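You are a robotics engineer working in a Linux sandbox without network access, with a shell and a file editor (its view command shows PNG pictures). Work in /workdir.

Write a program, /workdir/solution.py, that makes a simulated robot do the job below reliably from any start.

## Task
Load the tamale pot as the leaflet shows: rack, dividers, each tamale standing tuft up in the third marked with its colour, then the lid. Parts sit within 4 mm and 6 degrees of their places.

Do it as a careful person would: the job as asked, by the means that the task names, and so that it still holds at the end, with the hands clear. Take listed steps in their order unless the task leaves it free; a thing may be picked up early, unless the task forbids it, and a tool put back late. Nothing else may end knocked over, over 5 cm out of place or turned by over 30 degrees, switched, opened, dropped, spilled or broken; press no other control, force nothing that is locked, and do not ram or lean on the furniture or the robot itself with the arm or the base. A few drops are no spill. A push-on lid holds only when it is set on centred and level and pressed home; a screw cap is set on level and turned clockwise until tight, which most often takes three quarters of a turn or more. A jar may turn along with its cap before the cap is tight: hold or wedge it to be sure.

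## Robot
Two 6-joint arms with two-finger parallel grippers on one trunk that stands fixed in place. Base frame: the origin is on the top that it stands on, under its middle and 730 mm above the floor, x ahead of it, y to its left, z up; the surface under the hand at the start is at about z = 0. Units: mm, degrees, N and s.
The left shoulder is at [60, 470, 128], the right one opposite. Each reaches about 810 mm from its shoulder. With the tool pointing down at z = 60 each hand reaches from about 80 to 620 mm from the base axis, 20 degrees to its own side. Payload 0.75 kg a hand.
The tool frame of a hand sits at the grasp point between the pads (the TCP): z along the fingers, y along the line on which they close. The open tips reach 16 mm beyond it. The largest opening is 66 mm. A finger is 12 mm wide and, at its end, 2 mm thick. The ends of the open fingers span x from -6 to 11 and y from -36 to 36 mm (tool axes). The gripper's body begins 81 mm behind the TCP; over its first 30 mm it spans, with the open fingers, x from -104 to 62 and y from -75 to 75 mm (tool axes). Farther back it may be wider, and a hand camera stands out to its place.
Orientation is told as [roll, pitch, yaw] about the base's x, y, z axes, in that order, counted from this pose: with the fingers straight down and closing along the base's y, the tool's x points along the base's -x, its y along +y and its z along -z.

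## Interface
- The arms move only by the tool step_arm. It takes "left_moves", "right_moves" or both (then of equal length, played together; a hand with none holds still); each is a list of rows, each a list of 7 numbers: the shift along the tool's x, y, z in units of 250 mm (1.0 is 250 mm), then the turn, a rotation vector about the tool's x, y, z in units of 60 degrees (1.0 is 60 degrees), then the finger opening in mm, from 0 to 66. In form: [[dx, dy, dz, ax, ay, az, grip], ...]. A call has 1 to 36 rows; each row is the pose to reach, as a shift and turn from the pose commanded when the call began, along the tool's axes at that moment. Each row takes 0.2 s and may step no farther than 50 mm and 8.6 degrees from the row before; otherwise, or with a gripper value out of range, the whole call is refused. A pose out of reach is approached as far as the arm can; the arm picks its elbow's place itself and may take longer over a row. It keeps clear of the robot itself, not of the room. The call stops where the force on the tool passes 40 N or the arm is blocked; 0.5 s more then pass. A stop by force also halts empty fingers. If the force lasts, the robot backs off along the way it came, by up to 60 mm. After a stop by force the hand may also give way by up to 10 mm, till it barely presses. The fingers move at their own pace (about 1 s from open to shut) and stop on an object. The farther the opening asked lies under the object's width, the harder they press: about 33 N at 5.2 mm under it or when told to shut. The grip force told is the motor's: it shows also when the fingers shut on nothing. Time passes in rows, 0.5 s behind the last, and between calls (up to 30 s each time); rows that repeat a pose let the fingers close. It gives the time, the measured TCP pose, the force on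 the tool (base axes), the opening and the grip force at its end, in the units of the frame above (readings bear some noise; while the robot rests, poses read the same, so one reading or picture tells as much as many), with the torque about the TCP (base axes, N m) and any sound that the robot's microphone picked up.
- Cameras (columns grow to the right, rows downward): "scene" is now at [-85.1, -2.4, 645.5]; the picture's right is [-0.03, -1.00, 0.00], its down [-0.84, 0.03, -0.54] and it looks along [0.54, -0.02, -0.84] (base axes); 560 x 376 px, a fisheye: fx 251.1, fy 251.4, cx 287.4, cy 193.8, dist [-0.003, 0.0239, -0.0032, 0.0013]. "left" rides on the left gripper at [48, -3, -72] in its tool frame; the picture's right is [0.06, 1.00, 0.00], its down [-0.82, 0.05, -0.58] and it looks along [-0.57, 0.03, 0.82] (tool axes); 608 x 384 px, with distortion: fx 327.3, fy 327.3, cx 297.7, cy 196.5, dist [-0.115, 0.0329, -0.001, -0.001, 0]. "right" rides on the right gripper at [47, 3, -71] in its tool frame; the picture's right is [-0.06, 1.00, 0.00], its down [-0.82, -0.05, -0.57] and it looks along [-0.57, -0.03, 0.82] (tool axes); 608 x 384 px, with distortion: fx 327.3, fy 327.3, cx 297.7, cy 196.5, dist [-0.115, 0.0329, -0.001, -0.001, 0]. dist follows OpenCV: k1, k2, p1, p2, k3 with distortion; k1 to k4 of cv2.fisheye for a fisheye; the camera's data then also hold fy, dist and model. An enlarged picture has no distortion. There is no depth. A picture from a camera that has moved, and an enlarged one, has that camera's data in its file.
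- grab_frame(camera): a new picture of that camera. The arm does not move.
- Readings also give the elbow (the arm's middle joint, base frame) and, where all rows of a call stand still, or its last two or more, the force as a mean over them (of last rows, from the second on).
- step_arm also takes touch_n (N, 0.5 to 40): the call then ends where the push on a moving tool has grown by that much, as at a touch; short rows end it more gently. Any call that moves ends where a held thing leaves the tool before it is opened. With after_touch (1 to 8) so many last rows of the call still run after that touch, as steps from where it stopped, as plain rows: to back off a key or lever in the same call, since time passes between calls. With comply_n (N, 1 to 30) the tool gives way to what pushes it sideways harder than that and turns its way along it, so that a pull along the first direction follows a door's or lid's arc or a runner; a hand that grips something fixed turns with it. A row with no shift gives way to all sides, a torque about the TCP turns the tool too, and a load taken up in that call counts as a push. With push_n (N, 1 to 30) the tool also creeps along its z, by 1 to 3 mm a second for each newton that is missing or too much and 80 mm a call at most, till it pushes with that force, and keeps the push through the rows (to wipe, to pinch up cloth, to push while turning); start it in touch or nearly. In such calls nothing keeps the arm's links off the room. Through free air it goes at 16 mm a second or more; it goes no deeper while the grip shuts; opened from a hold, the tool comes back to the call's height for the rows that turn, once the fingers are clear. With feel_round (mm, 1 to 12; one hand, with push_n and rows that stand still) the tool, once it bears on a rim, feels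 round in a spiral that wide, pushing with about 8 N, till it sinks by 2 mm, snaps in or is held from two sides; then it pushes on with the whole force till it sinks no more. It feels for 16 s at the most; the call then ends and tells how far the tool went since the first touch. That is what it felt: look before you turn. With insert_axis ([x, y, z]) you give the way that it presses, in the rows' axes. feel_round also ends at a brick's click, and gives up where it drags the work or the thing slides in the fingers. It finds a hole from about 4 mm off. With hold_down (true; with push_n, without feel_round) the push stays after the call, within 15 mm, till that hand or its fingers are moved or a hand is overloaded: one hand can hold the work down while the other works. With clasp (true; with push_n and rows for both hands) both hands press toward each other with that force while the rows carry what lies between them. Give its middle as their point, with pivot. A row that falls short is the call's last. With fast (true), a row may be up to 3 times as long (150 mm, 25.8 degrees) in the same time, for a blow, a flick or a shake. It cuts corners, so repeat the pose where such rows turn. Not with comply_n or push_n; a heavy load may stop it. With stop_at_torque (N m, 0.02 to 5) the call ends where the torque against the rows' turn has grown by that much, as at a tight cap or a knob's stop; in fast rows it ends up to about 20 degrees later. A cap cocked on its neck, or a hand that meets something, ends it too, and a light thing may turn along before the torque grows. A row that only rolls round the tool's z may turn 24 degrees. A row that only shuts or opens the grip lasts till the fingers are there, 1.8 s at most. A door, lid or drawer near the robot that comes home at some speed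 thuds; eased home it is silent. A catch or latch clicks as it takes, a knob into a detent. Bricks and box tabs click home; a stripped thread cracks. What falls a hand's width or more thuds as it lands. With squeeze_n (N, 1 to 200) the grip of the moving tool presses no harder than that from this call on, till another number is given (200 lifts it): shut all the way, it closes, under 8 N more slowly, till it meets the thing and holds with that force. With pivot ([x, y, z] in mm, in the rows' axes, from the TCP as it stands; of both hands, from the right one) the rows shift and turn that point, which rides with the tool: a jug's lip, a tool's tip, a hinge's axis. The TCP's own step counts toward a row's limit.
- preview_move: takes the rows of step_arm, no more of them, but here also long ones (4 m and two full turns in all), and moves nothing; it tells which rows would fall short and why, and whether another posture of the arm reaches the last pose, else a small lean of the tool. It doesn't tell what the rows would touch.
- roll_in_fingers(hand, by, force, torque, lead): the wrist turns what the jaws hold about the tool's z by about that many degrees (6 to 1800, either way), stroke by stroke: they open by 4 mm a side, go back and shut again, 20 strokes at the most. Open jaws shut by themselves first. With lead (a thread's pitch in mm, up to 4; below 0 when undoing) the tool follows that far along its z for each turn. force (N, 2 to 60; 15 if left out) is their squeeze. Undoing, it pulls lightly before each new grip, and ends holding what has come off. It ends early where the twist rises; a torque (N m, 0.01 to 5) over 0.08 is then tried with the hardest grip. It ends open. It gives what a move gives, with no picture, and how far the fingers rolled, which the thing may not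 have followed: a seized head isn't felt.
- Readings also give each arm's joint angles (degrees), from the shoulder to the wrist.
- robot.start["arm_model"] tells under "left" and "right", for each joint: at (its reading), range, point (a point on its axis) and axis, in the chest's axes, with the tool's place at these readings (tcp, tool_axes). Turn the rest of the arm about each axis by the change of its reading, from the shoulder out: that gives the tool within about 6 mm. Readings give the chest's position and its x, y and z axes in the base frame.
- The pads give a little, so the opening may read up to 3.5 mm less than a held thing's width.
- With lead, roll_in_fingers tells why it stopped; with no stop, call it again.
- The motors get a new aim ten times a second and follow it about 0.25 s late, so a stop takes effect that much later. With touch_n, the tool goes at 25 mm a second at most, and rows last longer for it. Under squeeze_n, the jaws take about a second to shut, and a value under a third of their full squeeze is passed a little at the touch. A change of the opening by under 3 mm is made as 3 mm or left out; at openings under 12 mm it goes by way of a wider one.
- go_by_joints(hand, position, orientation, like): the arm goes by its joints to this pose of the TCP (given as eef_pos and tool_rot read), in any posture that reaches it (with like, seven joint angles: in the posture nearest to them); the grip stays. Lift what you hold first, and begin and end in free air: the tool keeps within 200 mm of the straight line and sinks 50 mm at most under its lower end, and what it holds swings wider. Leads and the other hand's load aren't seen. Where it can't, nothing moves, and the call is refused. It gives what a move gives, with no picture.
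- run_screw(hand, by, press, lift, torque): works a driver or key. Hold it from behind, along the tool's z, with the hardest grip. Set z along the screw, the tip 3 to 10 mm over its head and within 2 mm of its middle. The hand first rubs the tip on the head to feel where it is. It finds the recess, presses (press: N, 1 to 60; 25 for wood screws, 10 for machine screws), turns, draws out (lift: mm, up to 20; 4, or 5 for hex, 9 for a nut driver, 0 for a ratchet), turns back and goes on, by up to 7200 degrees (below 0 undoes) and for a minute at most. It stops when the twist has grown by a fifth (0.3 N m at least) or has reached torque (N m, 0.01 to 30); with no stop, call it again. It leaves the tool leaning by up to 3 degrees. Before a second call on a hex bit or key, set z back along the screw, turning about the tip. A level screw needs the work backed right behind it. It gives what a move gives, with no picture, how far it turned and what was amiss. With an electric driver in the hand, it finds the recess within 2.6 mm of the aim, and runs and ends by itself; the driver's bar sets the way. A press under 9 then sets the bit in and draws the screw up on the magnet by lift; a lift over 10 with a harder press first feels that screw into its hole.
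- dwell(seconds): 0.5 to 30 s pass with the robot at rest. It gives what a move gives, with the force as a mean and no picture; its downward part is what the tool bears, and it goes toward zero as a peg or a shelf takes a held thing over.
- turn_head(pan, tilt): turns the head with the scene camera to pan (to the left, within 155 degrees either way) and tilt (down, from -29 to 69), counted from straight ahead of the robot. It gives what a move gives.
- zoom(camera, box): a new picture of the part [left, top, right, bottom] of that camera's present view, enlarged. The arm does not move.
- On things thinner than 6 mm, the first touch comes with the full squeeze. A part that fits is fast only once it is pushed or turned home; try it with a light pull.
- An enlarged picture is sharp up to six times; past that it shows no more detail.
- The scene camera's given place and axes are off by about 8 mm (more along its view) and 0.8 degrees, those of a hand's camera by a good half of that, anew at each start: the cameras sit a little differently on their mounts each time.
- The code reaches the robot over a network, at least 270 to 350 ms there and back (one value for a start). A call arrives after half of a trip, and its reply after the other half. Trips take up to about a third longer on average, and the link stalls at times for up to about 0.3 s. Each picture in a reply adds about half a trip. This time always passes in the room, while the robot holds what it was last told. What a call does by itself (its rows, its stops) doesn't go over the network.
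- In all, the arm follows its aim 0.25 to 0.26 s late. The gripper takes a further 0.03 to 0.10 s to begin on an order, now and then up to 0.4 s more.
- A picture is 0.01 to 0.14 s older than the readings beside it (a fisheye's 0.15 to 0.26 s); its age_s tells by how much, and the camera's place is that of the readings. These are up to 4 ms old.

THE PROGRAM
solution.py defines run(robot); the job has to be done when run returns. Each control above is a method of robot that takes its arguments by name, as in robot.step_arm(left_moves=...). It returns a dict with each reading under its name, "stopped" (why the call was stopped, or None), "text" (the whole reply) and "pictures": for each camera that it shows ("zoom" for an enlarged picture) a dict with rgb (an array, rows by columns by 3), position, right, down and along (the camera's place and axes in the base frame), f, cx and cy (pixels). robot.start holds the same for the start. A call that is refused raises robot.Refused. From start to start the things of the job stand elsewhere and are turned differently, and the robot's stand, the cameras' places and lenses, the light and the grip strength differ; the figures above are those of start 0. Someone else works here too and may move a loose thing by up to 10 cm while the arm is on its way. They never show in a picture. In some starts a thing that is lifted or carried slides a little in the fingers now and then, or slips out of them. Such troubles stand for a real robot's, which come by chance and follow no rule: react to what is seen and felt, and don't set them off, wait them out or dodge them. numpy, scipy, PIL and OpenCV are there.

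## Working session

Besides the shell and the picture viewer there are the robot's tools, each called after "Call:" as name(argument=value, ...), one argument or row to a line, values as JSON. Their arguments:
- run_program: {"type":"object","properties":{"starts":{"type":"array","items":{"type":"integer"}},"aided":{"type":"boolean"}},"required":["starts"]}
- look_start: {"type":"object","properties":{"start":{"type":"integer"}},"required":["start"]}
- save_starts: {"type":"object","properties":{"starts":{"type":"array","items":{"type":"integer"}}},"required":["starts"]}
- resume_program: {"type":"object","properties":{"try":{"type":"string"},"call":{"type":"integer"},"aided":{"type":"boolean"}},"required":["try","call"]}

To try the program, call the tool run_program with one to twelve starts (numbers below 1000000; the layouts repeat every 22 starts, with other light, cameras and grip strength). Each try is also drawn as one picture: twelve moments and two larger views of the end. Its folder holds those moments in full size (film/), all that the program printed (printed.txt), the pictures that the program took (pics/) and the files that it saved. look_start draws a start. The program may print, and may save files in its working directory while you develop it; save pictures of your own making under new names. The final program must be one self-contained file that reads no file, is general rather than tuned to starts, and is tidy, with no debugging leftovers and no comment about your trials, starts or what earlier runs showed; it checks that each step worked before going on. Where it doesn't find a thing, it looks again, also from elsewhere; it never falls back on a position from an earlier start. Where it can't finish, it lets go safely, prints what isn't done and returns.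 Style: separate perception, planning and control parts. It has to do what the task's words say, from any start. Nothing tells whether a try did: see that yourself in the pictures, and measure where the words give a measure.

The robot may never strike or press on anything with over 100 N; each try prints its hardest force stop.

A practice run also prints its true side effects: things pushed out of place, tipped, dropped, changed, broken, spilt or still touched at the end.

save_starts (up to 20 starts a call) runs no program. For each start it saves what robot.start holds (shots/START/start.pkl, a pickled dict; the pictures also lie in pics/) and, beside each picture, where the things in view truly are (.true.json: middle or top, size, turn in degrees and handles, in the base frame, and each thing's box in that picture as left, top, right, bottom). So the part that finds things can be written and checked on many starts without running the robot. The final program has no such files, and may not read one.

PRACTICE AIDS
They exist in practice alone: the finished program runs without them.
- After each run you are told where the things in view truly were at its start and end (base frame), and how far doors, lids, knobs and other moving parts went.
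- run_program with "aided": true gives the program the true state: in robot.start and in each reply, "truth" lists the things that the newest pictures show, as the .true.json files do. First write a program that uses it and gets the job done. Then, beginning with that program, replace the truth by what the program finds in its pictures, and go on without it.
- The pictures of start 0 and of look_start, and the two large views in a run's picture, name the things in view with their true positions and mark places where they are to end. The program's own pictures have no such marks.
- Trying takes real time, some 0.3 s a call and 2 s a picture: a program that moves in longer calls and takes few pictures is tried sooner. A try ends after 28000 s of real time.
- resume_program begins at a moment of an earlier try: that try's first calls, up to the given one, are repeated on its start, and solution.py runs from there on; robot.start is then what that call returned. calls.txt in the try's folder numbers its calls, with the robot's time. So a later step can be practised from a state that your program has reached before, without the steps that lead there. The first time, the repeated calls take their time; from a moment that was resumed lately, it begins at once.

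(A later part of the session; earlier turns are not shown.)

```bash
cd /workdir && ls -la . src dev runs && cat src/00_head.py src/10_geom.py
```

```text
.:
total 64
drwxr-xr-x  8 agent agent  4096 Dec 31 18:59 .
drwxr-xr-x 22 root  root   4096 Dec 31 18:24 ..
drwxr-xr-x  2 agent agent  4096 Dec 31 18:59 dev
drwxr-xr-x  2 agent agent  4096 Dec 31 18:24 pics
drwxr-xr-x 10 agent agent  4096 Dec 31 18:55 runs
drwxr-xr-x 42 agent agent  4096 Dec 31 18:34 shots
-rw-r--r--  1 agent agent 29973 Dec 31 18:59 solution.py
drwxr-xr-x  2 agent agent  4096 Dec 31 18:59 src
drwxr-xr-x  3 agent agent  4096 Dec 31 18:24 start0

dev:
total 96
drwxr-xr-x 2 agent agent  4096 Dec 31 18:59 .
drwxr-xr-x 8 agent agent  4096 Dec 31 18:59 ..
-rw-r--r-- 1 agent agent  4029 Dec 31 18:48 base.py
-rwxr-xr-x 1 agent agent   193 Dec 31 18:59 build.sh
-rw-r--r-- 1 agent agent 26294 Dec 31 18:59 core.py
-rw-r--r-- 1 agent agent  1446 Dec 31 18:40 e1.py
-rw-r--r-- 1 agent agent  1000 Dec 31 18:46 e2.py
-rw-r--r-- 1 agent agent  2441 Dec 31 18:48 e3.py
-rw-r--r-- 1 agent agent  1036 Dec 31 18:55 e4.py
-rw-r--r-- 1 agent agent  2218 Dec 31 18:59 e5.py
-rw-r--r-- 1 agent agent  1461 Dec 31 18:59 harness.py
-rw-r--r-- 1 agent agent   732 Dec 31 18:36 mont.py
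-rw-r--r-- 1 agent agent   532 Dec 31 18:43 t1.py
-rw-r--r-- 1 agent agent  2899 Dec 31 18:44 t2.py
-rw-r--r-- 1 agent agent  2289 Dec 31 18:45 t3.py
-rw-r--r-- 1 agent agent  1904 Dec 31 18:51 t4.py
-rw-r--r-- 1 agent agent  1744 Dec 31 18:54 t5.py
-rw-r--r-- 1 agent agent  1326 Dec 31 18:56 t6.py

runs:
total 40
drwxr-xr-x 10 agent agent 4096 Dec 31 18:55 .
drwxr-xr-x  8 agent agent 4096 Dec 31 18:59 ..
drwxr-xr-x  3 agent agent 4096 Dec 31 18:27 002_start1
drwxr-xr-x  4 agent agent 4096 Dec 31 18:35 004_start0
drwxr-xr-x  4 agent agent 4096 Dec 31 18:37 005_start0
drwxr-xr-x  4 agent agent 4096 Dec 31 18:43 006_start1
drwxr-xr-x  4 agent agent 4096 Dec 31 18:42 006_start2
drwxr-xr-x  4 agent agent 4096 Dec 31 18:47 007_start3
drwxr-xr-x  4 agent agent 4096 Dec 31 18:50 008_start1
drwxr-xr-x  4 agent agent 4096 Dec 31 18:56 009_start1

src:
total 44
drwxr-xr-x 2 agent agent 4096 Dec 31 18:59 .
drwxr-xr-x 8 agent agent 4096 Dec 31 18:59 ..
-rw-r--r-- 1 agent agent 1662 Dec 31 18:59 00_head.py
-rw-r--r-- 1 agent agent 5571 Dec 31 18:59 10_geom.py
-rw-r--r-- 1 agent agent 7548 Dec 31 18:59 20_view.py
-rw-r--r-- 1 agent agent 6166 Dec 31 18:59 22_pot.py
-rw-r--r-- 1 agent agent 5347 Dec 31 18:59 60_ctrl.py
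"""Load the tamale pot: rack, three dividers, nine tamales, lid.

The file has five parts: geometry, perception, planning, control and the job.
Lengths are in mm and angles in degrees; a pose is a 4 x 4 matrix in the base frame.
"""
import itertools
from dataclasses import dataclass, field

import cv2
import numpy as np
from scipy import ndimage
from scipy.optimize import least_squares
from scipy.spatial import cKDTree
from scipy.spatial.transform import Rotation

# Sizes of the parts. A part's frame stands on its underside, with z up. The x axis of the pot
# points away from the pink mark, at a rail; that of the rack points at a notch.
COLOURS = ("pink", "red", "green")
THIRDS = (0.0, 120.0, 240.0)
BOARD_SIZE, BOARD_TOP = (360.0, 780.0), 9.0
POT_INNER, POT_OUTER, POT_HEIGHT, POT_FLOOR = 90.0, 94.0, 142.0, 2.0
MARK_LOW, MARK_HIGH = 115.0, 139.0
MARK_INSIDE, MARK_OUTSIDE = (89.7, 26.0), (92.3, 14.0)    # radius, half of the angle spanned
RACK_RADIUS, RACK_DECK, RACK_HEIGHT, HUB_RADIUS = 88.0, 26.0, 108.0, 16.0
HOLE_RINGS, HOLE_SPAN, HOLE_RADIUS = ((30.0, 2), (46.0, 4), (61.0, 5), (76.0, 6)), 104.0, 2.75
DIVIDER_LENGTH, DIVIDER_HEIGHT, DIVIDER_THICKNESS = 83.0, 98.0, 2.0
TAMALE_PROFILE = np.array([(0, 16), (7, 18.5), (30, 19.3), (45, 19.3), (55, 18.3), (67, 16), (73, 13),
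                           (77, 9), (82, 8.5), (100, 11.5)], float)    # height, radius
TAMALE_BANDS = ((36.0, 41.0, 20.3), (77.0, 82.0, 9.2))                 # lower edge, upper edge, radius
TAMALE_HEIGHT, TAMALE_RADIUS = 100.0, 19.5
LID_RADIUS, LID_HEIGHT, KNOB_RADIUS, KNOB_LOW = 95.0, 43.0, 15.0, 29.0


class Trouble(Exception):
    """A step did not work out."""


# ======================================================================================
# Geometry
# ======================================================================================

inv = np.linalg.inv
FINGERS_DOWN = np.diag([-1.0, 1.0, -1.0])
UP = np.array([0.0, 0.0, 1.0])


def norm(v):
    return np.linalg.norm(v, axis=-1)


def unit(v):
    return v / np.maximum(norm(v), 1e-9)[..., None]


def wrap(angle, period=360.0):
    return (angle + period / 2) % period - period / 2


def polar(radius, angle, z=0.0):
    a = np.radians(angle)
    return np.stack(np.broadcast_arrays(radius * np.cos(a), radius * np.sin(a), z), axis=-1)


def bearing(v):
    return np.degrees(np.arctan2(v[..., 1], v[..., 0]))


def grid(*axes):
    """All combinations of the given values, one to a row."""
    return np.stack(np.meshgrid(*axes, indexing="ij"), axis=-1).reshape(-1, len(axes)).astype(float)


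def shift(x, y=None, z=None):
    offset = np.asarray(x, float) if y is None else np.stack(np.broadcast_arrays(x, y, z), axis=-1)
    pose = np.tile(np.eye(4), offset.shape[:-1] + (1, 1))
    pose[..., :3, 3] = offset
    return pose


def turn(axis, angle):
    a = np.radians(np.asarray(angle, float))
    i, j = {"x": (1, 2), "y": (2, 0), "z": (0, 1)}[axis]
    pose = np.tile(np.eye(4), a.shape + (1, 1))
    pose[..., i, i] = pose[..., j, j] = np.cos(a)
    pose[..., j, i] = np.sin(a)
    pose[..., i, j] = -np.sin(a)
    return pose


def make_pose(rotation, position=(0, 0, 0)):
    pose = shift(position)
    pose[..., :3, :3] = rotation
    return pose


def upright(position, yaw=0.0):
    return shift(position) @ turn("z", yaw)


def pointing(heading, lean, spin=0.0):
    """Tool orientation: fingers down, their tips swung by `lean` towards `heading`."""
    return turn("z", heading) @ turn("y", -np.asarray(lean)) @ turn("z", spin) @ make_pose(FINGERS_DOWN)


def from_step(step):
    """The pose of a shift and a rotation vector."""
    return make_pose(Rotation.from_rotvec(step[..., 3:], degrees=True).as_matrix(), step[..., :3])


def to_step(pose):
    return np.concatenate([pose[..., :3, 3], Rotation.from_matrix(pose[..., :3, :3]).as_rotvec(degrees=True)], -1)


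def apply(pose, points):
    return np.asarray(points, float) @ np.swapaxes(pose[..., :3, :3], -1, -2) + (
        pose[..., None, :3, 3] if pose.ndim > 2 else pose[:3, 3])


def place_of(pose):
    return pose[..., :3, 3]


def yaw_of(pose):
    return bearing(pose[..., :3, 0])


def tilt_of(pose):
    return np.degrees(np.arccos(np.clip(pose[..., 2, 2], -1, 1)))


def blend(first, last, shares):
    """Poses on the straight way from one pose to another."""
    return first @ from_step(np.outer(shares, to_step(inv(first) @ last)))


class Chain:
    """Kinematics of one arm. Joints: waist, shoulder, elbow, forearm roll, wrist, tool roll."""

    USED = [0, 1, 3, 4, 5, 6]

    def __init__(self, model, chest):
        at, points, axes, self.limits = (np.array(model[key], float)[self.USED]
                                         for key in ("at", "point", "axis", "range"))
        shoulder, elbow, wrist, tcp = points[1], points[2], points[4], np.array(model["tcp"])
        self.shoulder = shoulder + chest
        self.upper, self.fore, self.tool = norm(elbow - shoulder), norm(wrist - elbow), norm(tcp - wrist)
        self.signs = np.sign([axes[0][2], 1, 1, axes[3] @ (wrist - elbow), 1, axes[5] @ (tcp - wrist)])
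        ahead = polar(1.0, self.signs[0] * at[0])
        self.crook = np.degrees(np.arctan2((elbow - shoulder) @ ahead, (elbow - shoulder)[2])) - at[1]
        self.flange = np.eye(4)
        roll = bearing(self.pose(at)[:3, :3].T @ model["tool_axes"][0])
        self.flange = turn("z", 90 * round(roll / 90))

    def links(self, joints):
        """The elbow's place, the wrist's place and the tool's pose."""
        q = np.moveaxis(joints * self.signs, -1, 0)
        waist = turn("z", q[0])
        forearm = waist @ turn("y", q[1] + q[2])
        elbow = self.shoulder + self.upper * (waist @ turn("y", q[1] + self.crook))[..., :3, 2]
        wrist = elbow + self.fore * forearm[..., :3, 2]
        tool = forearm @ turn("z", q[3]) @ turn("y", q[4]) @ turn("z", q[5]) @ self.flange
        tool[..., :3, 3] = wrist + self.tool * tool[..., :3, 2]
        return elbow, wrist, tool

    def pose(self, joints):
        return self.links(joints)[2]

    def joints(self, pose):
        """The elbow-up joint angles for a tool pose; out of reach, the arm is stretched."""
        span = place_of(pose) - self.tool * pose[..., :3, 2] - self.shoulder
        length, waist = norm(span), bearing(span)

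        def corner(a, b, opposite):
            return np.degrees(np.arccos(np.clip((a * a + b * b - opposite ** 2) / (2 * a * b), -1, 1)))

        upper = np.degrees(np.arccos(span[..., 2] / length)) - corner(self.upper, length, self.fore)
        fore = upper + 180 - corner(self.upper, self.fore, length)
        rest = turn("y", -fore) @ turn("z", -waist) @ pose @ self.flange.T
        roll, spin = bearing(rest[..., :3, 2]), bearing(rest[..., 2, :3] * [-1, 1, 1])
        shoulder = upper - self.crook
        return np.stack([waist, shoulder, fore - shoulder, roll, tilt_of(rest), spin], -1) * self.signs

    def slack(self, joints):
        """Degrees left to the nearest joint limit, to a stretched elbow or to a straight wrist."""
        to_limit = np.minimum(joints - self.limits[:, 0], self.limits[:, 1] - joints).min(-1) - 5
        return np.minimum(to_limit, np.minimum(joints[..., 2] - self.crook - 22, joints[..., 4] - 15))
```

```bash
cd /workdir && cat src/20_view.py src/22_pot.py
```

```text
# ======================================================================================
# Perception: pictures, and fitting a model to them
# ======================================================================================

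def told_pose(picture):
    axes = np.column_stack([picture["right"], picture["down"], picture["along"]])
    return make_pose(Rotation.from_matrix(axes).as_matrix(), picture["position"])


class View:
    """A picture with its lens and the pose of its camera (x right, y down, z ahead)."""

    def __init__(self, camera, picture, pose):
        self.camera, self.pose, self.told = camera, pose, told_pose(picture)
        self.rgb = picture["rgb"].astype(np.float32)
        self.size = np.array(self.rgb.shape[1::-1])
        self.focal = np.array([picture["f"], picture.get("fy", picture["f"])])
        self.centre = np.array([picture["cx"], picture["cy"]])
        self.lens, self.dist = picture.get("model"), picture.get("dist")

    def project(self, points):
        """Pixels of points in the base frame; far off the picture for what lies behind the camera."""
        x, y, z = np.moveaxis((points - place_of(self.pose)) @ self.pose[:3, :3], -1, 0)
        if self.lens == "fisheye":
            r = np.hypot(x, y) + 1e-9
            angle = np.arctan2(r, z)
            scale = angle * np.polyval([*self.dist[::-1], 1], angle ** 2) / r
            x, y = x * scale, y * scale
        else:
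            x, y = x / np.maximum(z, 1e-3), y / np.maximum(z, 1e-3)
            if self.lens is not None:
                k1, k2, p1, p2, k3 = self.dist
                r2 = np.minimum(x * x + y * y, 4.0)
                scale = np.polyval([k3, k2, k1, 1], r2)
                x, y = (x * scale + 2 * p1 * x * y + p2 * (r2 + 2 * x * x),
                        y * scale + 2 * p2 * x * y + p1 * (r2 + 2 * y * y))
        return np.clip(np.stack([x, y], -1) * self.focal + self.centre, -1e4, 1e4)

    def shows(self, pixels, border=1):
        return ((pixels >= border) & (pixels <= self.size - 1 - border)).all(-1)

    def towards(self, points):
        return unit(place_of(self.pose) - points)

    def scale(self, point):
        """Pixels to the millimetre at a point."""
        across = unit(np.cross(self.towards(point), self.pose[:3, 1]))
        return norm(self.project(point + across) - self.project(point))


def sample(image, pixels, outside=0.0):
    """Interpolated values of an image at an array of pixel positions."""
    flat = pixels.reshape(-1, 2).astype(np.float32)
    padded = np.resize(flat, (-(-max(len(flat), 1) // 1024), 1024, 2))
    values = cv2.remap(image, padded, None, cv2.INTER_LINEAR, borderValue=(outside,) * 4)
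    return values.reshape(-1, *image.shape[2:])[:len(flat)].reshape(pixels.shape[:-1] + image.shape[2:])


def smooth(image, sigma):
    return cv2.GaussianBlur(image, (0, 0), sigma)


def ramp(value, low, high):
    return np.clip((value - low) / (high - low), 0, 1)


def hue_and_saturation(rgb):
    hsv = cv2.cvtColor(smooth(rgb, 0.8) + 4, cv2.COLOR_RGB2HSV)
    return hsv[..., 0], hsv[..., 1]


def hue_near(hue, middle, half, soft=6.0):
    return ramp(np.abs(wrap(hue - middle)), half + soft, half)


class Plan:
    """A horizontal plane, cut into cells, onto which pictures are laid for searching."""

    def __init__(self, low, high, height, cell):
        self.cell = cell
        axes = [np.arange(a, b + cell / 2, cell) for a, b in zip(low, high)]
        self.points = grid(*axes, [height]).reshape(len(axes[0]), len(axes[1]), 3)

    def lay(self, view, image):
        return sample(image, view.project(self.points))

    def gather(self, layer, offsets):
        """For each cell, the mean of a layer at the given horizontal offsets from it."""
        steps = np.round(offsets[:, :2] / self.cell).astype(int)
        half = np.abs(steps).max()
        kernel = np.zeros((2 * half + 1,) * 2, np.float32)
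        np.add.at(kernel, tuple((steps + half).T), 1 / len(steps))
        return cv2.filter2D(layer.astype(np.float32), -1, kernel, borderType=cv2.BORDER_CONSTANT)

    def best(self, score):
        index = np.unravel_index(score.argmax(), score.shape)
        return score[index], self.points[index]

    def peaks(self, score, least, apart):
        tops = (score == ndimage.maximum_filter(score, int(2 * apart / self.cell) + 1)) & (score > least)
        order = np.argsort(-score[tops])
        return list(zip(score[tops][order], self.points[tops][order]))


@dataclass
class Matches:
    """Model points, the pixels where they were seen, and the directions in which that was measured."""
    view: View
    points: np.ndarray
    pixels: np.ndarray
    normals: np.ndarray

    def misses(self, pose):
        return ((self.view.project(apply(pose, self.points)) - self.pixels) * self.normals).sum(-1)


def match_edges(view, pose, image, points, along, outward, reach, least, signed=True):
    """Look across a model's edges for the place where the image falls off outwards.

    `along` and `outward` are directions at the points, `reach` is in pixels and `least` is the
    smallest slope that counts. Unless `signed`, a rise counts like a fall.
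    """
    pixels, ahead, beyond = (view.project(apply(pose, points + d)) for d in (0, 0.3 * along, 0.3 * outward))
    normals = unit(ahead - pixels)[:, ::-1] * [1, -1]
    normals *= np.sign(((beyond - pixels) * normals).sum(-1))[:, None]
    steps = np.arange(-reach - 1, reach + 1.1, 0.5)
    profile = sample(image, pixels[:, None] + steps[:, None] * normals[:, None])
    slope = -ndimage.gaussian_filter1d(profile, 2.0, axis=1, order=1, mode="nearest") * 2
    if not signed:
        slope = norm(slope) if slope.ndim == 3 else np.abs(slope)
    at = (slope * (1 - 0.4 * (steps / steps[-1]) ** 2))[:, 1:-1].argmax(1) + 1
    before, top, after = (slope[np.arange(len(at)), at + k] for k in (-1, 0, 1))
    bend = np.minimum(before - 2 * top + after, -1e-6)
    offset = steps[at] + 0.25 * (before - after) / bend
    found = pixels + offset[:, None] * normals
    keep = (top > least) & (np.abs(offset - steps[at]) < 1) & view.shows(found, 3) & view.shows(pixels, 3)
    return Matches(view, points[keep], found[keep], normals[keep])


@dataclass
class Fit:
    pose: np.ndarray
    information: np.ndarray
    support: int


def fit_pose(guess, spread, match, reaches):
    """Fit a pose to pictures. `match(pose, reach)` gives lists of Matches, in ever narrower reaches.

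    `spread` tells how far the guess may be off along and about its own axes.
    """
    prior = np.diag(1 / np.array(spread, float) ** 2)
    nudges = from_step(0.01 * np.eye(6))
    step, information, support = np.zeros(6), prior, 0
    for reach in reaches:
        found = match(guess @ from_step(step), reach)
        if sum(len(m.points) for m in found) < 6:
            return Fit(guess @ from_step(step), prior, 0)
        for tolerance in np.maximum(reach * np.array([1.0, 0.5, 0.3, 0.2]), 0.5):
            pose = guess @ from_step(step)
            misses = np.concatenate([m.misses(pose) for m in found])
            slopes = np.array([np.concatenate([m.misses(pose @ n) for m in found]) - misses for n in nudges]).T / 0.01
            weighted = slopes.T / (1 + (misses / tolerance) ** 2) ** 1.5 / tolerance ** 2
            information = weighted @ slopes + prior
            step = step - np.linalg.solve(information, weighted @ misses + prior @ step)
        support = int((np.abs(misses) < max(1.2, 0.4 * reach)).sum())
    return Fit(guess @ from_step(step), information, support)


# ======================================================================================
# Perception: the pot, and the calibration of cameras and arms on it
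# ======================================================================================

MARK_HUES = {"pink": (335.0, 12.0), "red": (5.0, 9.0), "green": (115.0, 25.0)}


def mark_maps(view):
    """For each colour, how well every pixel fits a pot mark or a tamale's band."""
    hue, saturation = hue_and_saturation(view.rgb)
    return {colour: hue_near(hue, *MARK_HUES[colour]) * ramp(saturation, 0.25, 0.45) for colour in COLOURS}


def find_pot(view, near, radius, yaws, orders):
    """Search for the three marks. Gives the pot's rough pose and the angle of each colour's third."""
    plan = Plan(near[:2] - radius - 100, near[:2] + radius + 100, BOARD_TOP + (MARK_LOW + MARK_HIGH) / 2, 3.0)
    layers = {colour: smooth(plan.lay(view, image), 1.0) for colour, image in mark_maps(view).items()}
    best = (0.0, None, None)
    for yaw, thirds in itertools.product(yaws, orders):
        arcs = [plan.gather(layers[colour], polar(POT_INNER, yaw + angle + np.linspace(-22, 22, 23)))
                for colour, angle in thirds.items()]
        score, place = plan.best(np.sqrt(np.maximum(arcs, 0)).sum(0))
        if score > best[0]:
            best = (score, upright([*place[:2], BOARD_TOP], yaw), thirds)
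    return best[1:] if best[0] > 1.3 else (None, None)


def mark_outline(middle, radius, half):
    """Points round a mark, with the directions along its edge and out of it."""
    across, heights = middle + np.linspace(-half + 1.5, half - 1.5, int(half)), np.linspace(MARK_LOW + 2, MARK_HIGH - 2, 11)
    parts = []
    for height, sign in ((MARK_LOW, -1), (MARK_HIGH, 1)):
        parts.append((polar(radius, across, height), polar(1.0, across + 90), np.tile(sign * UP, (len(across), 1))))
    for sign in (-1, 1):
        angles = np.full(len(heights), middle + sign * half)
        parts.append((polar(radius, angles, heights), np.tile(UP, (len(heights), 1)), polar(sign, angles + 90)))
    return [np.concatenate(part) for part in zip(*parts)]


def over_rim(points, eye):
    """Whether points in the pot can be seen from the eye; both are in the pot's frame."""
    share = (POT_HEIGHT - points[:, 2]) / (eye[2] - points[:, 2])
    return norm((points + share[:, None] * (eye - points))[:, :2]) < POT_INNER - 1


def fit_pot(view, guess, thirds, rough):
    """The pot's pose from the edges of its marks; the guess may be `rough` mm off."""
    red, green, blue = np.moveaxis(view.rgb, -1, 0)
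    signals = {"pink": (red + blue) / 2 - green, "red": red - 1.3 * green + 0.3 * blue, "green": green - (red + blue) / 2}
    maps = mark_maps(view)

    def match(pose, reach):
        found, eye = [], place_of(inv(pose) @ view.pose)
        for (colour, middle), size in itertools.product(thirds.items(), (MARK_INSIDE, MARK_OUTSIDE)):
            points, along, outward = mark_outline(middle, *size)
            facing = (unit(points * [1, 1, 0]) * unit(eye - points)).sum(-1)
            seen = (facing < -0.25) & over_rim(points, eye) if size is MARK_INSIDE else facing > 0.25
            if size is MARK_OUTSIDE:
                seen &= points[:, 2] < MARK_HIGH
            m = match_edges(view, pose, signals[colour], points[seen], along[seen], outward[seen], reach, 1.5)
            keep = sample(maps[colour], m.pixels - 3 * m.normals) > 0.4
            found.append(Matches(view, m.points[keep], m.pixels[keep], m.normals[keep]))
        return found

    first = rough * view.scale(apply(guess, [0, 0, MARK_LOW]))
    reaches = np.maximum(first * np.array([1, 1, 0.7, 0.5, 0.3, 0.2, 0.1, 0.1]), 3)
    lifted = shift(0, 0, MARK_LOW)
    fit = fit_pose(guess @ lifted, [20, 20, 20, 5, 5, 5], lambda pose, reach: [
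        Matches(view, m.points - place_of(lifted), m.pixels, m.normals) for m in match(pose @ inv(lifted), reach)], reaches)
    return fit


class Calibration:
    """Errors of the joints' readings and of the cameras' mounts, solved from sightings of the pot."""

    PRIORS = {"scene": [5, 5, 7, 0.6, 0.6, 0.6],
              "left": [4, 4, 4, 0.35, 0.35, 0.35, 2, 2, 2, 3, 3, 3],
              "right": [4, 4, 4, 0.35, 0.35, 0.35, 2, 2, 2, 3, 3, 3],
              "pot": [30, 30, 1, 0.01, 0.01, 10]}
    NOISE = np.diag([0.25, 0.25, 0.25, 0.08, 0.08, 0.08]) ** 2

    def __init__(self, chains, mounts):
        self.chains, self.mounts = chains, mounts
        self.errors = {name: np.zeros(len(spread)) for name, spread in self.PRIORS.items()}
        self.first_pot, self.sightings = np.eye(4), []

    @property
    def pot(self):
        return self.first_pot @ from_step(self.errors["pot"])

    def offsets(self, hand):
        return self.errors[hand][6:]

    def mount(self, hand):
        return self.mounts[hand] @ from_step(self.errors[hand][:6])

    def camera_pose(self, camera, told):
        if camera == "scene":
            return told @ from_step(self.errors[camera])
        chain = self.chains[camera]
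        return chain.pose(chain.joints(told @ inv(self.mounts[camera])) + self.offsets(camera)) @ self.mount(camera)

    def add(self, view, fit):
        weight = np.linalg.cholesky(inv(4 * inv(fit.information) + self.NOISE)).T
        self.sightings.append((view.camera, view.told, inv(fit.pose) @ view.pose, weight))

    def misfits(self):
        marks = self.pot @ shift(0, 0, MARK_LOW)
        return np.array([weight @ to_step(seen @ inv(self.camera_pose(camera, told)) @ marks)
                         for camera, told, seen, weight in self.sightings])

    def solve(self):
        spreads = np.concatenate(list(self.PRIORS.values()))
        cuts = np.cumsum([len(spread) for spread in self.PRIORS.values()])[:-1]

        def residuals(scaled):
            self.errors = dict(zip(self.PRIORS, np.split(scaled * spreads, cuts)))
            misfits = self.misfits()
            return np.concatenate([(misfits / (1 + (norm(misfits)[:, None] / 5) ** 2) ** 0.25).ravel(), scaled])

        start = np.concatenate(list(self.errors.values())) / spreads
        residuals(least_squares(residuals, start, method="lm", ftol=1e-4).x)
```

```bash
cd /workdir && cat src/60_ctrl.py dev/harness.py dev/e5.py dev/build.sh dev/mont.py
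```

```text
# ======================================================================================
# Control
# ======================================================================================

def read_pose(readings, hand):
    angles = Rotation.from_euler("xyz", readings[f"{hand}_tool_rot"], degrees=True)
    return make_pose(angles.as_matrix() @ FINGERS_DOWN, readings[f"{hand}_eef_pos"])


class Arm:
    """Moves one arm along true joint angles, making up for reading errors, sag and friction."""

    # How far a joint's aim has to lead it, when it turns the negative and the positive way.
    LEADS = np.array([[-0.18, -1.0, -0.8, -0.17, -0.3, -0.22], [0.18, -0.25, -0.15, 0.17, 0.25, 0.22]])
    ROW_TURN = 7.5

    def __init__(self, robot, name, calibration):
        self.robot, self.name, self.calibration = robot, name, calibration
        self.chain = calibration.chains[name]
        self.leads, self.lead = self.LEADS.copy(), self.LEADS.mean(0)
        self.aim = None
        self.note(robot.start)
        self.opening = self.width

    def note(self, readings):
        self.read = self.chain.joints(read_pose(readings, self.name))
        self.width = readings[f"{self.name}_grip_width"]
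        self.grip_force = readings[f"{self.name}_grasp_force"]

    @property
    def joints(self):
        return self.read + self.calibration.offsets(self.name)

    @property
    def pose(self):
        return self.chain.pose(self.joints)

    def anchor(self):
        """Aim at the place where the arm is, so that the aim is known. The tool has to be free."""
        aim = self.chain.pose(self.read + self.lead)
        angles = Rotation.from_matrix(aim[:3, :3] @ FINGERS_DOWN).as_euler("xyz", degrees=True)
        self.note(self.robot.go_by_joints(hand=self.name, position=place_of(aim).tolist(), orientation=angles.tolist(),
                                          like=np.insert(self.read, 2, 0.0).tolist()))
        self.aim = aim

    def send(self, aims, **options):
        for first in range(0, len(aims), 36):
            part = aims[first:first + 36]
            rows = [[*step, self.opening] for step in (to_step(inv(self.aim) @ part) / np.repeat([250, 60], 3)).tolist()]
            readings = self.robot.step_arm(**{f"{self.name}_moves": rows}, **options)
            self.note(readings)
            self.aim = part[-1]
            if readings["stopped"]:
                self.aim = self.chain.pose(self.read + self.lead)
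                raise Trouble(f"the {self.name} arm was stopped: {readings['stopped']}")

    def follow(self, path, speed):
        """Pass through a dense list of joint angles, at up to `speed` mm a second, easing in and out."""
        wanted = np.asarray(path) - self.calibration.offsets(self.name)
        aims, reached = [self.chain.joints(self.aim)], self.read.copy()
        ways = np.zeros(6, int)
        for joints in wanted:
            moves = np.abs(joints - reached) > 0.04
            ways = np.where(moves, joints > reached, ways)
            aims.append(np.where(moves, joints + self.leads[ways, np.arange(6)], aims[-1]))
            reached = np.where(moves, joints, reached)
        aims, before = np.array(aims), self.read
        poses = self.chain.pose(aims)
        steps = to_step(inv(poses[:-1]) @ poses[1:])
        cost = np.max([norm(steps[:, :3]) / (0.2 * speed), norm(steps[:, 3:]) / self.ROW_TURN,
                       np.abs(np.diff(aims, axis=0)).max(1) / 9], axis=0)
        gone = np.concatenate([[0], np.cumsum(cost + 1e-6)])
        count = int(np.ceil(gone[-1] + 1.5)) if gone[-1] > 1 else 1
        pace = np.minimum(np.minimum(np.arange(1, count + 1), np.arange(count, 0, -1)) / 2.2, 1)
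        marks = gone[-1] * np.cumsum(pace) / pace.sum()
        self.send(self.chain.pose(np.column_stack([np.interp(marks, gone, column) for column in aims.T])))
        self.lead = aims[-1] - self.read
        usual = (np.abs(self.read - before) > 0.3) & (np.abs(self.lead - self.leads[ways, np.arange(6)]) < 0.9)
        self.leads[ways[usual], usual] += 0.5 * (self.lead[usual] - self.leads[ways[usual], usual])

    def grip(self, opening, **options):
        self.opening = float(opening)
        self.send(np.array([self.aim] * 2), **options)


class Eyes:
    """Takes pictures and gives them their calibrated poses."""

    def __init__(self, robot, calibration):
        self.robot, self.calibration = robot, calibration
        self.scene = None

    def view(self, camera, picture):
        return View(camera, picture, self.calibration.camera_pose(camera, told_pose(picture)))

    def look(self, camera):
        view = self.view(camera, self.robot.grab_frame(camera=camera)["pictures"][camera])
        if camera == "scene":
            self.scene = view
        return view

    def zoom(self, point, span):
        """An enlarged scene picture, about `span` mm wide at a point."""
        self.scene.pose = self.calibration.camera_pose("scene", self.scene.told)
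        point = np.asarray(point, float)
        half = min(span / 2 * self.scene.scale(point), self.scene.size.min() / 2 - 1)
        middle = np.clip(self.scene.project(point), half, self.scene.size - half)
        box = np.round([*(middle - half), *(middle + half)]).astype(int).tolist()
        return self.view("scene", self.robot.zoom(camera="scene", box=box)["pictures"]["zoom"])



# ---- development harness (not part of the final program) ----
import pickle, time, traceback, os
LOG = dict(views=[], notes=[])
class Spy:
    def __init__(self, robot):
        self._r = robot; self.start = robot.start; self.Refused = robot.Refused; self.truth = {}; self.n = 0; self.clock = 0; self.last = robot.start
    def __getattr__(self, name):
        f = getattr(self._r, name)
        def call(**kw):
            self.n += 1
            r = f(**kw)
            if 'clock' in r: self.clock = r['clock']; self.last = r
            if r.get('pictures'):
                self.truth = r.get('truth')
                for k, p in r['pictures'].items():
                    q = dict(p); ok, q['rgb'] = cv2.imencode('.png', p['rgb'])
                    LOG['views'].append(dict(n=self.n, camera=kw.get('camera'), kind=k, pic=q, truth=r.get('truth'), tag=LOG.get('tag'), extra=LOG.pop('extra', None),
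                                             width={h: self.last[h + '_grip_width'] for h in ('left', 'right')}))
            if r.get('stopped'): print('   [call %d stopped: %s]' % (self.n, r['stopped']))
            for line in r['text'].split('\n'):
                if any(w in line for w in ('sound', 'heard', 'microphone', 'short')): print('   [call %d: %s]' % (self.n, line))
            return r
        return call
def dump():
    with open('log.pkl', 'wb') as f: pickle.dump(LOG, f)
np.set_printoptions(suppress=True, linewidth=200, precision=2)
def run(robot):
    robot=Spy(robot); s=robot.start; LOG['start']={k:v for k,v in s.items()}
    try: work(robot,s)
    finally: dump()
def work(robot,s):
    hands=('left','right')
    chains={h:Chain(s['arm_model'][h],np.array(s['chest position'])) for h in hands}
    mounts={h:inv(read_pose(s,h))@told_pose(s['pictures'][h]) for h in hands}
    cal=Calibration(chains,mounts); eyes=Eyes(robot,cal); arms={h:Arm(robot,h,cal) for h in hands}
    def goto(a,M,speed=220):
        a.follow(np.linspace(a.joints,a.chain.joints(M),30)[1:],speed)
    def park(h):
        sg=1 if h=='left' else -1
        goto(arms[h],shift(300,sg*560,340)@pointing(sg*20,10))
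    for h,a in arms.items():
        print(h,a.read,s[h+'_joint angles']); a.anchor(); print(a.read); park(h)
    robot.turn_head(pan=0,tilt=64)
    LOG['tag']='wide'; v=eyes.look('scene')
    LOG['tag']='tile'
    for x,y in [(430,300),(200,260),(450,-330),(230,-330),(60,-250),(100,0),(330,-150),(480,0)]: eyes.zoom([x,y,50],380)
    LOG['tag']='pot'; eyes.zoom([332,-2,130],270)
    for h,a in arms.items():
        sg=1 if h=='left' else -1
        for az,lean,spin,d in [(60,15,0,230),(60,12,65,190),(60,12,-65,190),(85,35,-20,240),(35,35,20,240),(60,0,0,300),(60,25,0,150),(60,28,100,230),(60,28,-100,230)]:
            R=pointing(-sg*az,lean,-sg*spin); C=R@mounts[h]
            M=shift(np.array([332,-2,135])-apply(C,np.array([0,-0.3,1])*d))@R
            M[2,3]=max(M[2,3],225)
            q=a.chain.joints(M)
            if a.chain.slack(q)<0: print('skip',az,lean,spin,d,q); continue
            goto(a,M); print(h,place_of(M),a.lead,place_of(a.pose)-place_of(M)); eyes.look(h)
        LOG['tag']='misc'
        spots=[(250,230,0),(430,310,0),(440,110,0),(140,120,0)] if h=='left' else [(420,-60,0),(400,-240,0),(400,-400,0),(230,-280,0),(150,-100,0),(200,-450,0),(70,-260,0)]
        for x,y,z in spots:
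            az=bearing(np.array([x,y])-a.chain.shoulder[:2]); lean=20 if x>300 else 0
            M=shift(x,y,210 if abs(y)<200 and x>300 else 185)@pointing(az,lean)
            goto(a,shift(0,0,50)@M); goto(a,M); print(h,place_of(M),a.lead,place_of(a.pose)-place_of(M)); eyes.look(h); goto(a,shift(0,0,50)@M)
        park(h); LOG['tag']='pot'
#!/bin/bash
cd /workdir
cat src/*.py > dev/core.py
if [ -n "$1" ]; then cat dev/core.py dev/harness.py dev/$1.py > solution.py; else cp dev/core.py solution.py; fi
python3 -c "import solution"
import sys
from PIL import Image, ImageDraw
def mont(fs, cols=3, out='/tmp/m.png', scale=1.0):
    ims=[Image.open(f).convert('RGB') if isinstance(f,str) else Image.fromarray(f) for f in fs]
    if scale!=1: ims=[i.resize((int(i.width*scale),int(i.height*scale)),Image.LANCZOS) for i in ims]
    w=max(i.width for i in ims); h=max(i.height for i in ims)
    rows=(len(ims)+cols-1)//cols
    W=Image.new('RGB',(w*cols,h*rows))
    for k,i in enumerate(ims):
        W.paste(i,(w*(k%cols),h*(k//cols)))
        if isinstance(fs[k],str): ImageDraw.Draw(W).text((w*(k%cols)+3,h*(k//cols)+3),fs[k].split('/')[-1],fill=(255,255,0))
    W.save(out)
if __name__=='__main__':
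    mont(sys.argv[3:],int(sys.argv[1]),scale=float(sys.argv[2]))
```

View /workdir/start0/pics/000_scene.png

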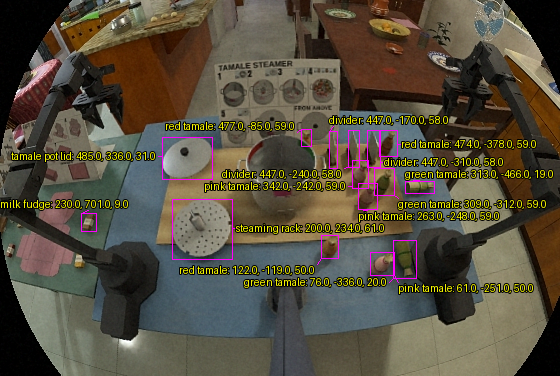

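Call:
run_program(
  starts=[1],
  aided=true,
)

```text
start 1: the program ran to its end; ended at 158 s after 93 calls; force stops 0; side effects: none; picture: runs/010_start1/film.png
truly, at the start (base frame, mm): steaming rack middle [249.0, 213.0, 63.0], turned -90.0 degrees; divider middle [447.0, -170.0, 58.0], turned 0.0 degrees; divider middle [447.0, -240.0, 58.0], turned 0.0 degrees; divider middle [447.0, -310.0, 58.0], turned 0.0 degrees; green tamale middle [193.0, 55.0, 59.0], turned 25.0 degrees; green tamale middle [85.0, -97.0, 20.0], turned -89.0 degrees; green tamale middle [202.0, -473.0, 19.0], turned 0.0 degrees; red tamale middle [271.0, -179.0, 59.0], turned -20.0 degrees; red tamale middle [484.0, 81.0, 59.0], turned -4.0 degrees; red tamale middle [440.0, -376.0, 59.0], turned -53.0 degrees; pink tamale middle [64.0, -185.0, 50.0], turned -97.0 degrees; pink tamale middle [257.0, -335.0, 59.0], turned 145.0 degrees; pink tamale middle [599.0, -337.0, 19.0], turned 94.0 degrees; tamale pot lid middle [420.0, 290.0, 31.0], turned -90.0 degrees; milk fudge middle [230.0, 701.0, 9.0], turned 176.0 degrees
truly, at the end (base frame, mm): steaming rack middle [249.0, 213.0, 63.0], turned -90.0 degrees; divider middle [447.0, -170.0, 58.0], turned 0.0 degrees; divider middle [447.0, -240.0, 58.0], turned 0.0 degrees; divider middle [447.0, -310.0, 58.0], turned 0.0 degrees; green tamale middle [193.0, 55.0, 59.0], turned 25.0 degrees; green tamale middle [85.0, -97.0, 20.0], turned -89.0 degrees; green tamale middle [202.0, -473.0, 19.0], turned 0.0 degrees; red tamale middle [271.0, -179.0, 59.0], turned -20.0 degrees; red tamale middle [484.0, 81.0, 59.0], turned -4.0 degrees; red tamale middle [440.0, -376.0, 59.0], turned -53.0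 degrees; pink tamale middle [64.0, -185.0, 50.0], turned -97.0 degrees; pink tamale middle [257.0, -335.0, 59.0], turned 145.0 degrees; pink tamale middle [599.0, -337.0, 19.0], turned 94.0 degrees; tamale pot lid middle [420.0, 290.0, 31.0], turned -90.0 degrees; milk fudge middle [230.0, 701.0, 9.0], turned 176.0 degrees; coconut bar middle [90.0, 691.0, 9.0], turned -175.0 degrees
ight [ 13.75 -17.67 100.54   0.14  97.71  13.67] [13.7, -17.6, 0.0, 100.5, 0.2, 97.8, 13.6]
[ 13.75 -17.67 100.57   0.14  97.69  13.67]
left [295.57  55.64 277.91] [ 0.15 -0.37 -0.6  -0.03 -0.08  0.15] [ 0.83 -1.24  0.39]
left [327.4   32.61 246.8 ] [-0.18 -0.62 -0.43  0.11 -0.01 -0.16] [ 1.7  -0.11 -1.2 ]
left [304.62  15.54 247.52] [ 0.11 -0.4  -0.79 -0.09 -0.05  0.11] [-0.62  0.66 -0.62]
left [307.95 115.23 253.88] [-0.09 -1.2  -0.47  0.24  0.11 -0.13] [ 2.15  0.37 -6.18]
left [238.    73.88 252.73] [ 0.07 -0.93 -0.87 -0.44  0.    0.17] [-1.5   0.02 -2.13]
skip 60 0 0 300 [ 60.53  37.55  11.22  -0.   131.23   0.53]
left [313.82  27.28 225.  ] [-0.14 -0.1  -1.16  0.45  0.35 -0.34] [0.58 1.12 0.9 ]
left [321.48  73.95 273.54] [-0.11 -1.55 -0.29  0.03  0.08 -0.11] [ 0.32 -1.35 -5.24]
left [274.68  41.45 276.06] [ 0.18 -0.31 -0.74 -0.01 -0.19  0.13] [1.32 0.95 0.84]
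left [250. 230. 185.] [-0.05  0.01 -0.2  -0.01 -0.18 -0.14] [0.1 1.1 1.8]
left [430. 310. 185.] [-0.01 -0.01 -0.39 -0.01 -0.08  0.06] [-1.  -0.9 -1.6]
left [440. 110. 210.] [ 0.03 -1.8  -0.26  0.17 -0.08 -0.08] [ 0.9 -0.7 -5.8]
left [140. 120. 185.] [ 0.16 -0.07 -0.27  0.06  0.03  0.11] [-0.5  0.3  0.6]
right [295.85 -59.42 279.72] [-0.01 -0.29 -0.63 -0.03 -0.33 -0.18] [-1.65  1.62  1.28]
right [326.88 -36.23 248.52] [-0.17 -0.64 -0.38 -0.08 -0.19 -0.29] [ 1.82 -0.27 -1.22]
right [305.2  -20.03 249.2 ] [ 0.06 -0.55 -0.64 -0.01  0.11  0.11] [ 0.5   0.43 -0.8 ]
right [ 308.31 -119.65  255.65] [-0.33 -1.36 -0.03  0.54 -0.23 -0.43] [ 2.39  0.55 -4.75]
right [237.66 -77.94 254.56] [ 0.25 -1.   -0.29 -0.51 -0.19  0.39] [-0.16 -1.26 -2.36]
skip 60 0 0 300 [ 60.29  37.28  11.23   0.   131.49   0.29]
right [313.89 -31.36 225.  ] [-0.14  0.38 -1.57  0.29  0.12  0.03] [-0.69 -4.24  1.6 ]
right [320.39 -78.24 275.01] [-0.13 -1.83 -0.08  0.01  0.21 -0.31] [ 1.41  2.24 -6.31]
right [274.82 -46.71 277.41] [ 0.16 -0.45 -0.69 -0.13 -0.15  0.14] [ 0.48 -0.29 -3.91]
right [420. -60. 210.] [ 0.05 -1.65 -0.54 -0.08 -0.08  0.12] [-0.6  0.  -4.9]
right [ 400. -240.  185.] [-0.1  -0.3   0.07 -0.05 -0.43 -0.19] [ 0.2 -0.6  1.3]
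right [ 400. -400.  185.] [-0.36 -0.18 -0.09  0.37 -0.37 -0.66] [1.2 0.1 3.1]
right [ 230. -280.  185.] [ 0.29  0.23 -0.44 -0.09  0.06  0.24] [ 0.1 -0.3  1. ]
right [ 150. -100.  185.] [ 0.35 -0.19  0.22 -0.13 -0.56  0.43] [1.5 0.6 1.9]
right [ 200. -450.  185.] [-0.7  -0.54 -0.24  0.04  0.1  -0.67] [ 1.   0.7 -0.8]
right [  70. -260.  185.] [-0.14 -0.31 -0.07 -0.23 -0.37  0.02] [-0.4  0.2  0.7]
```

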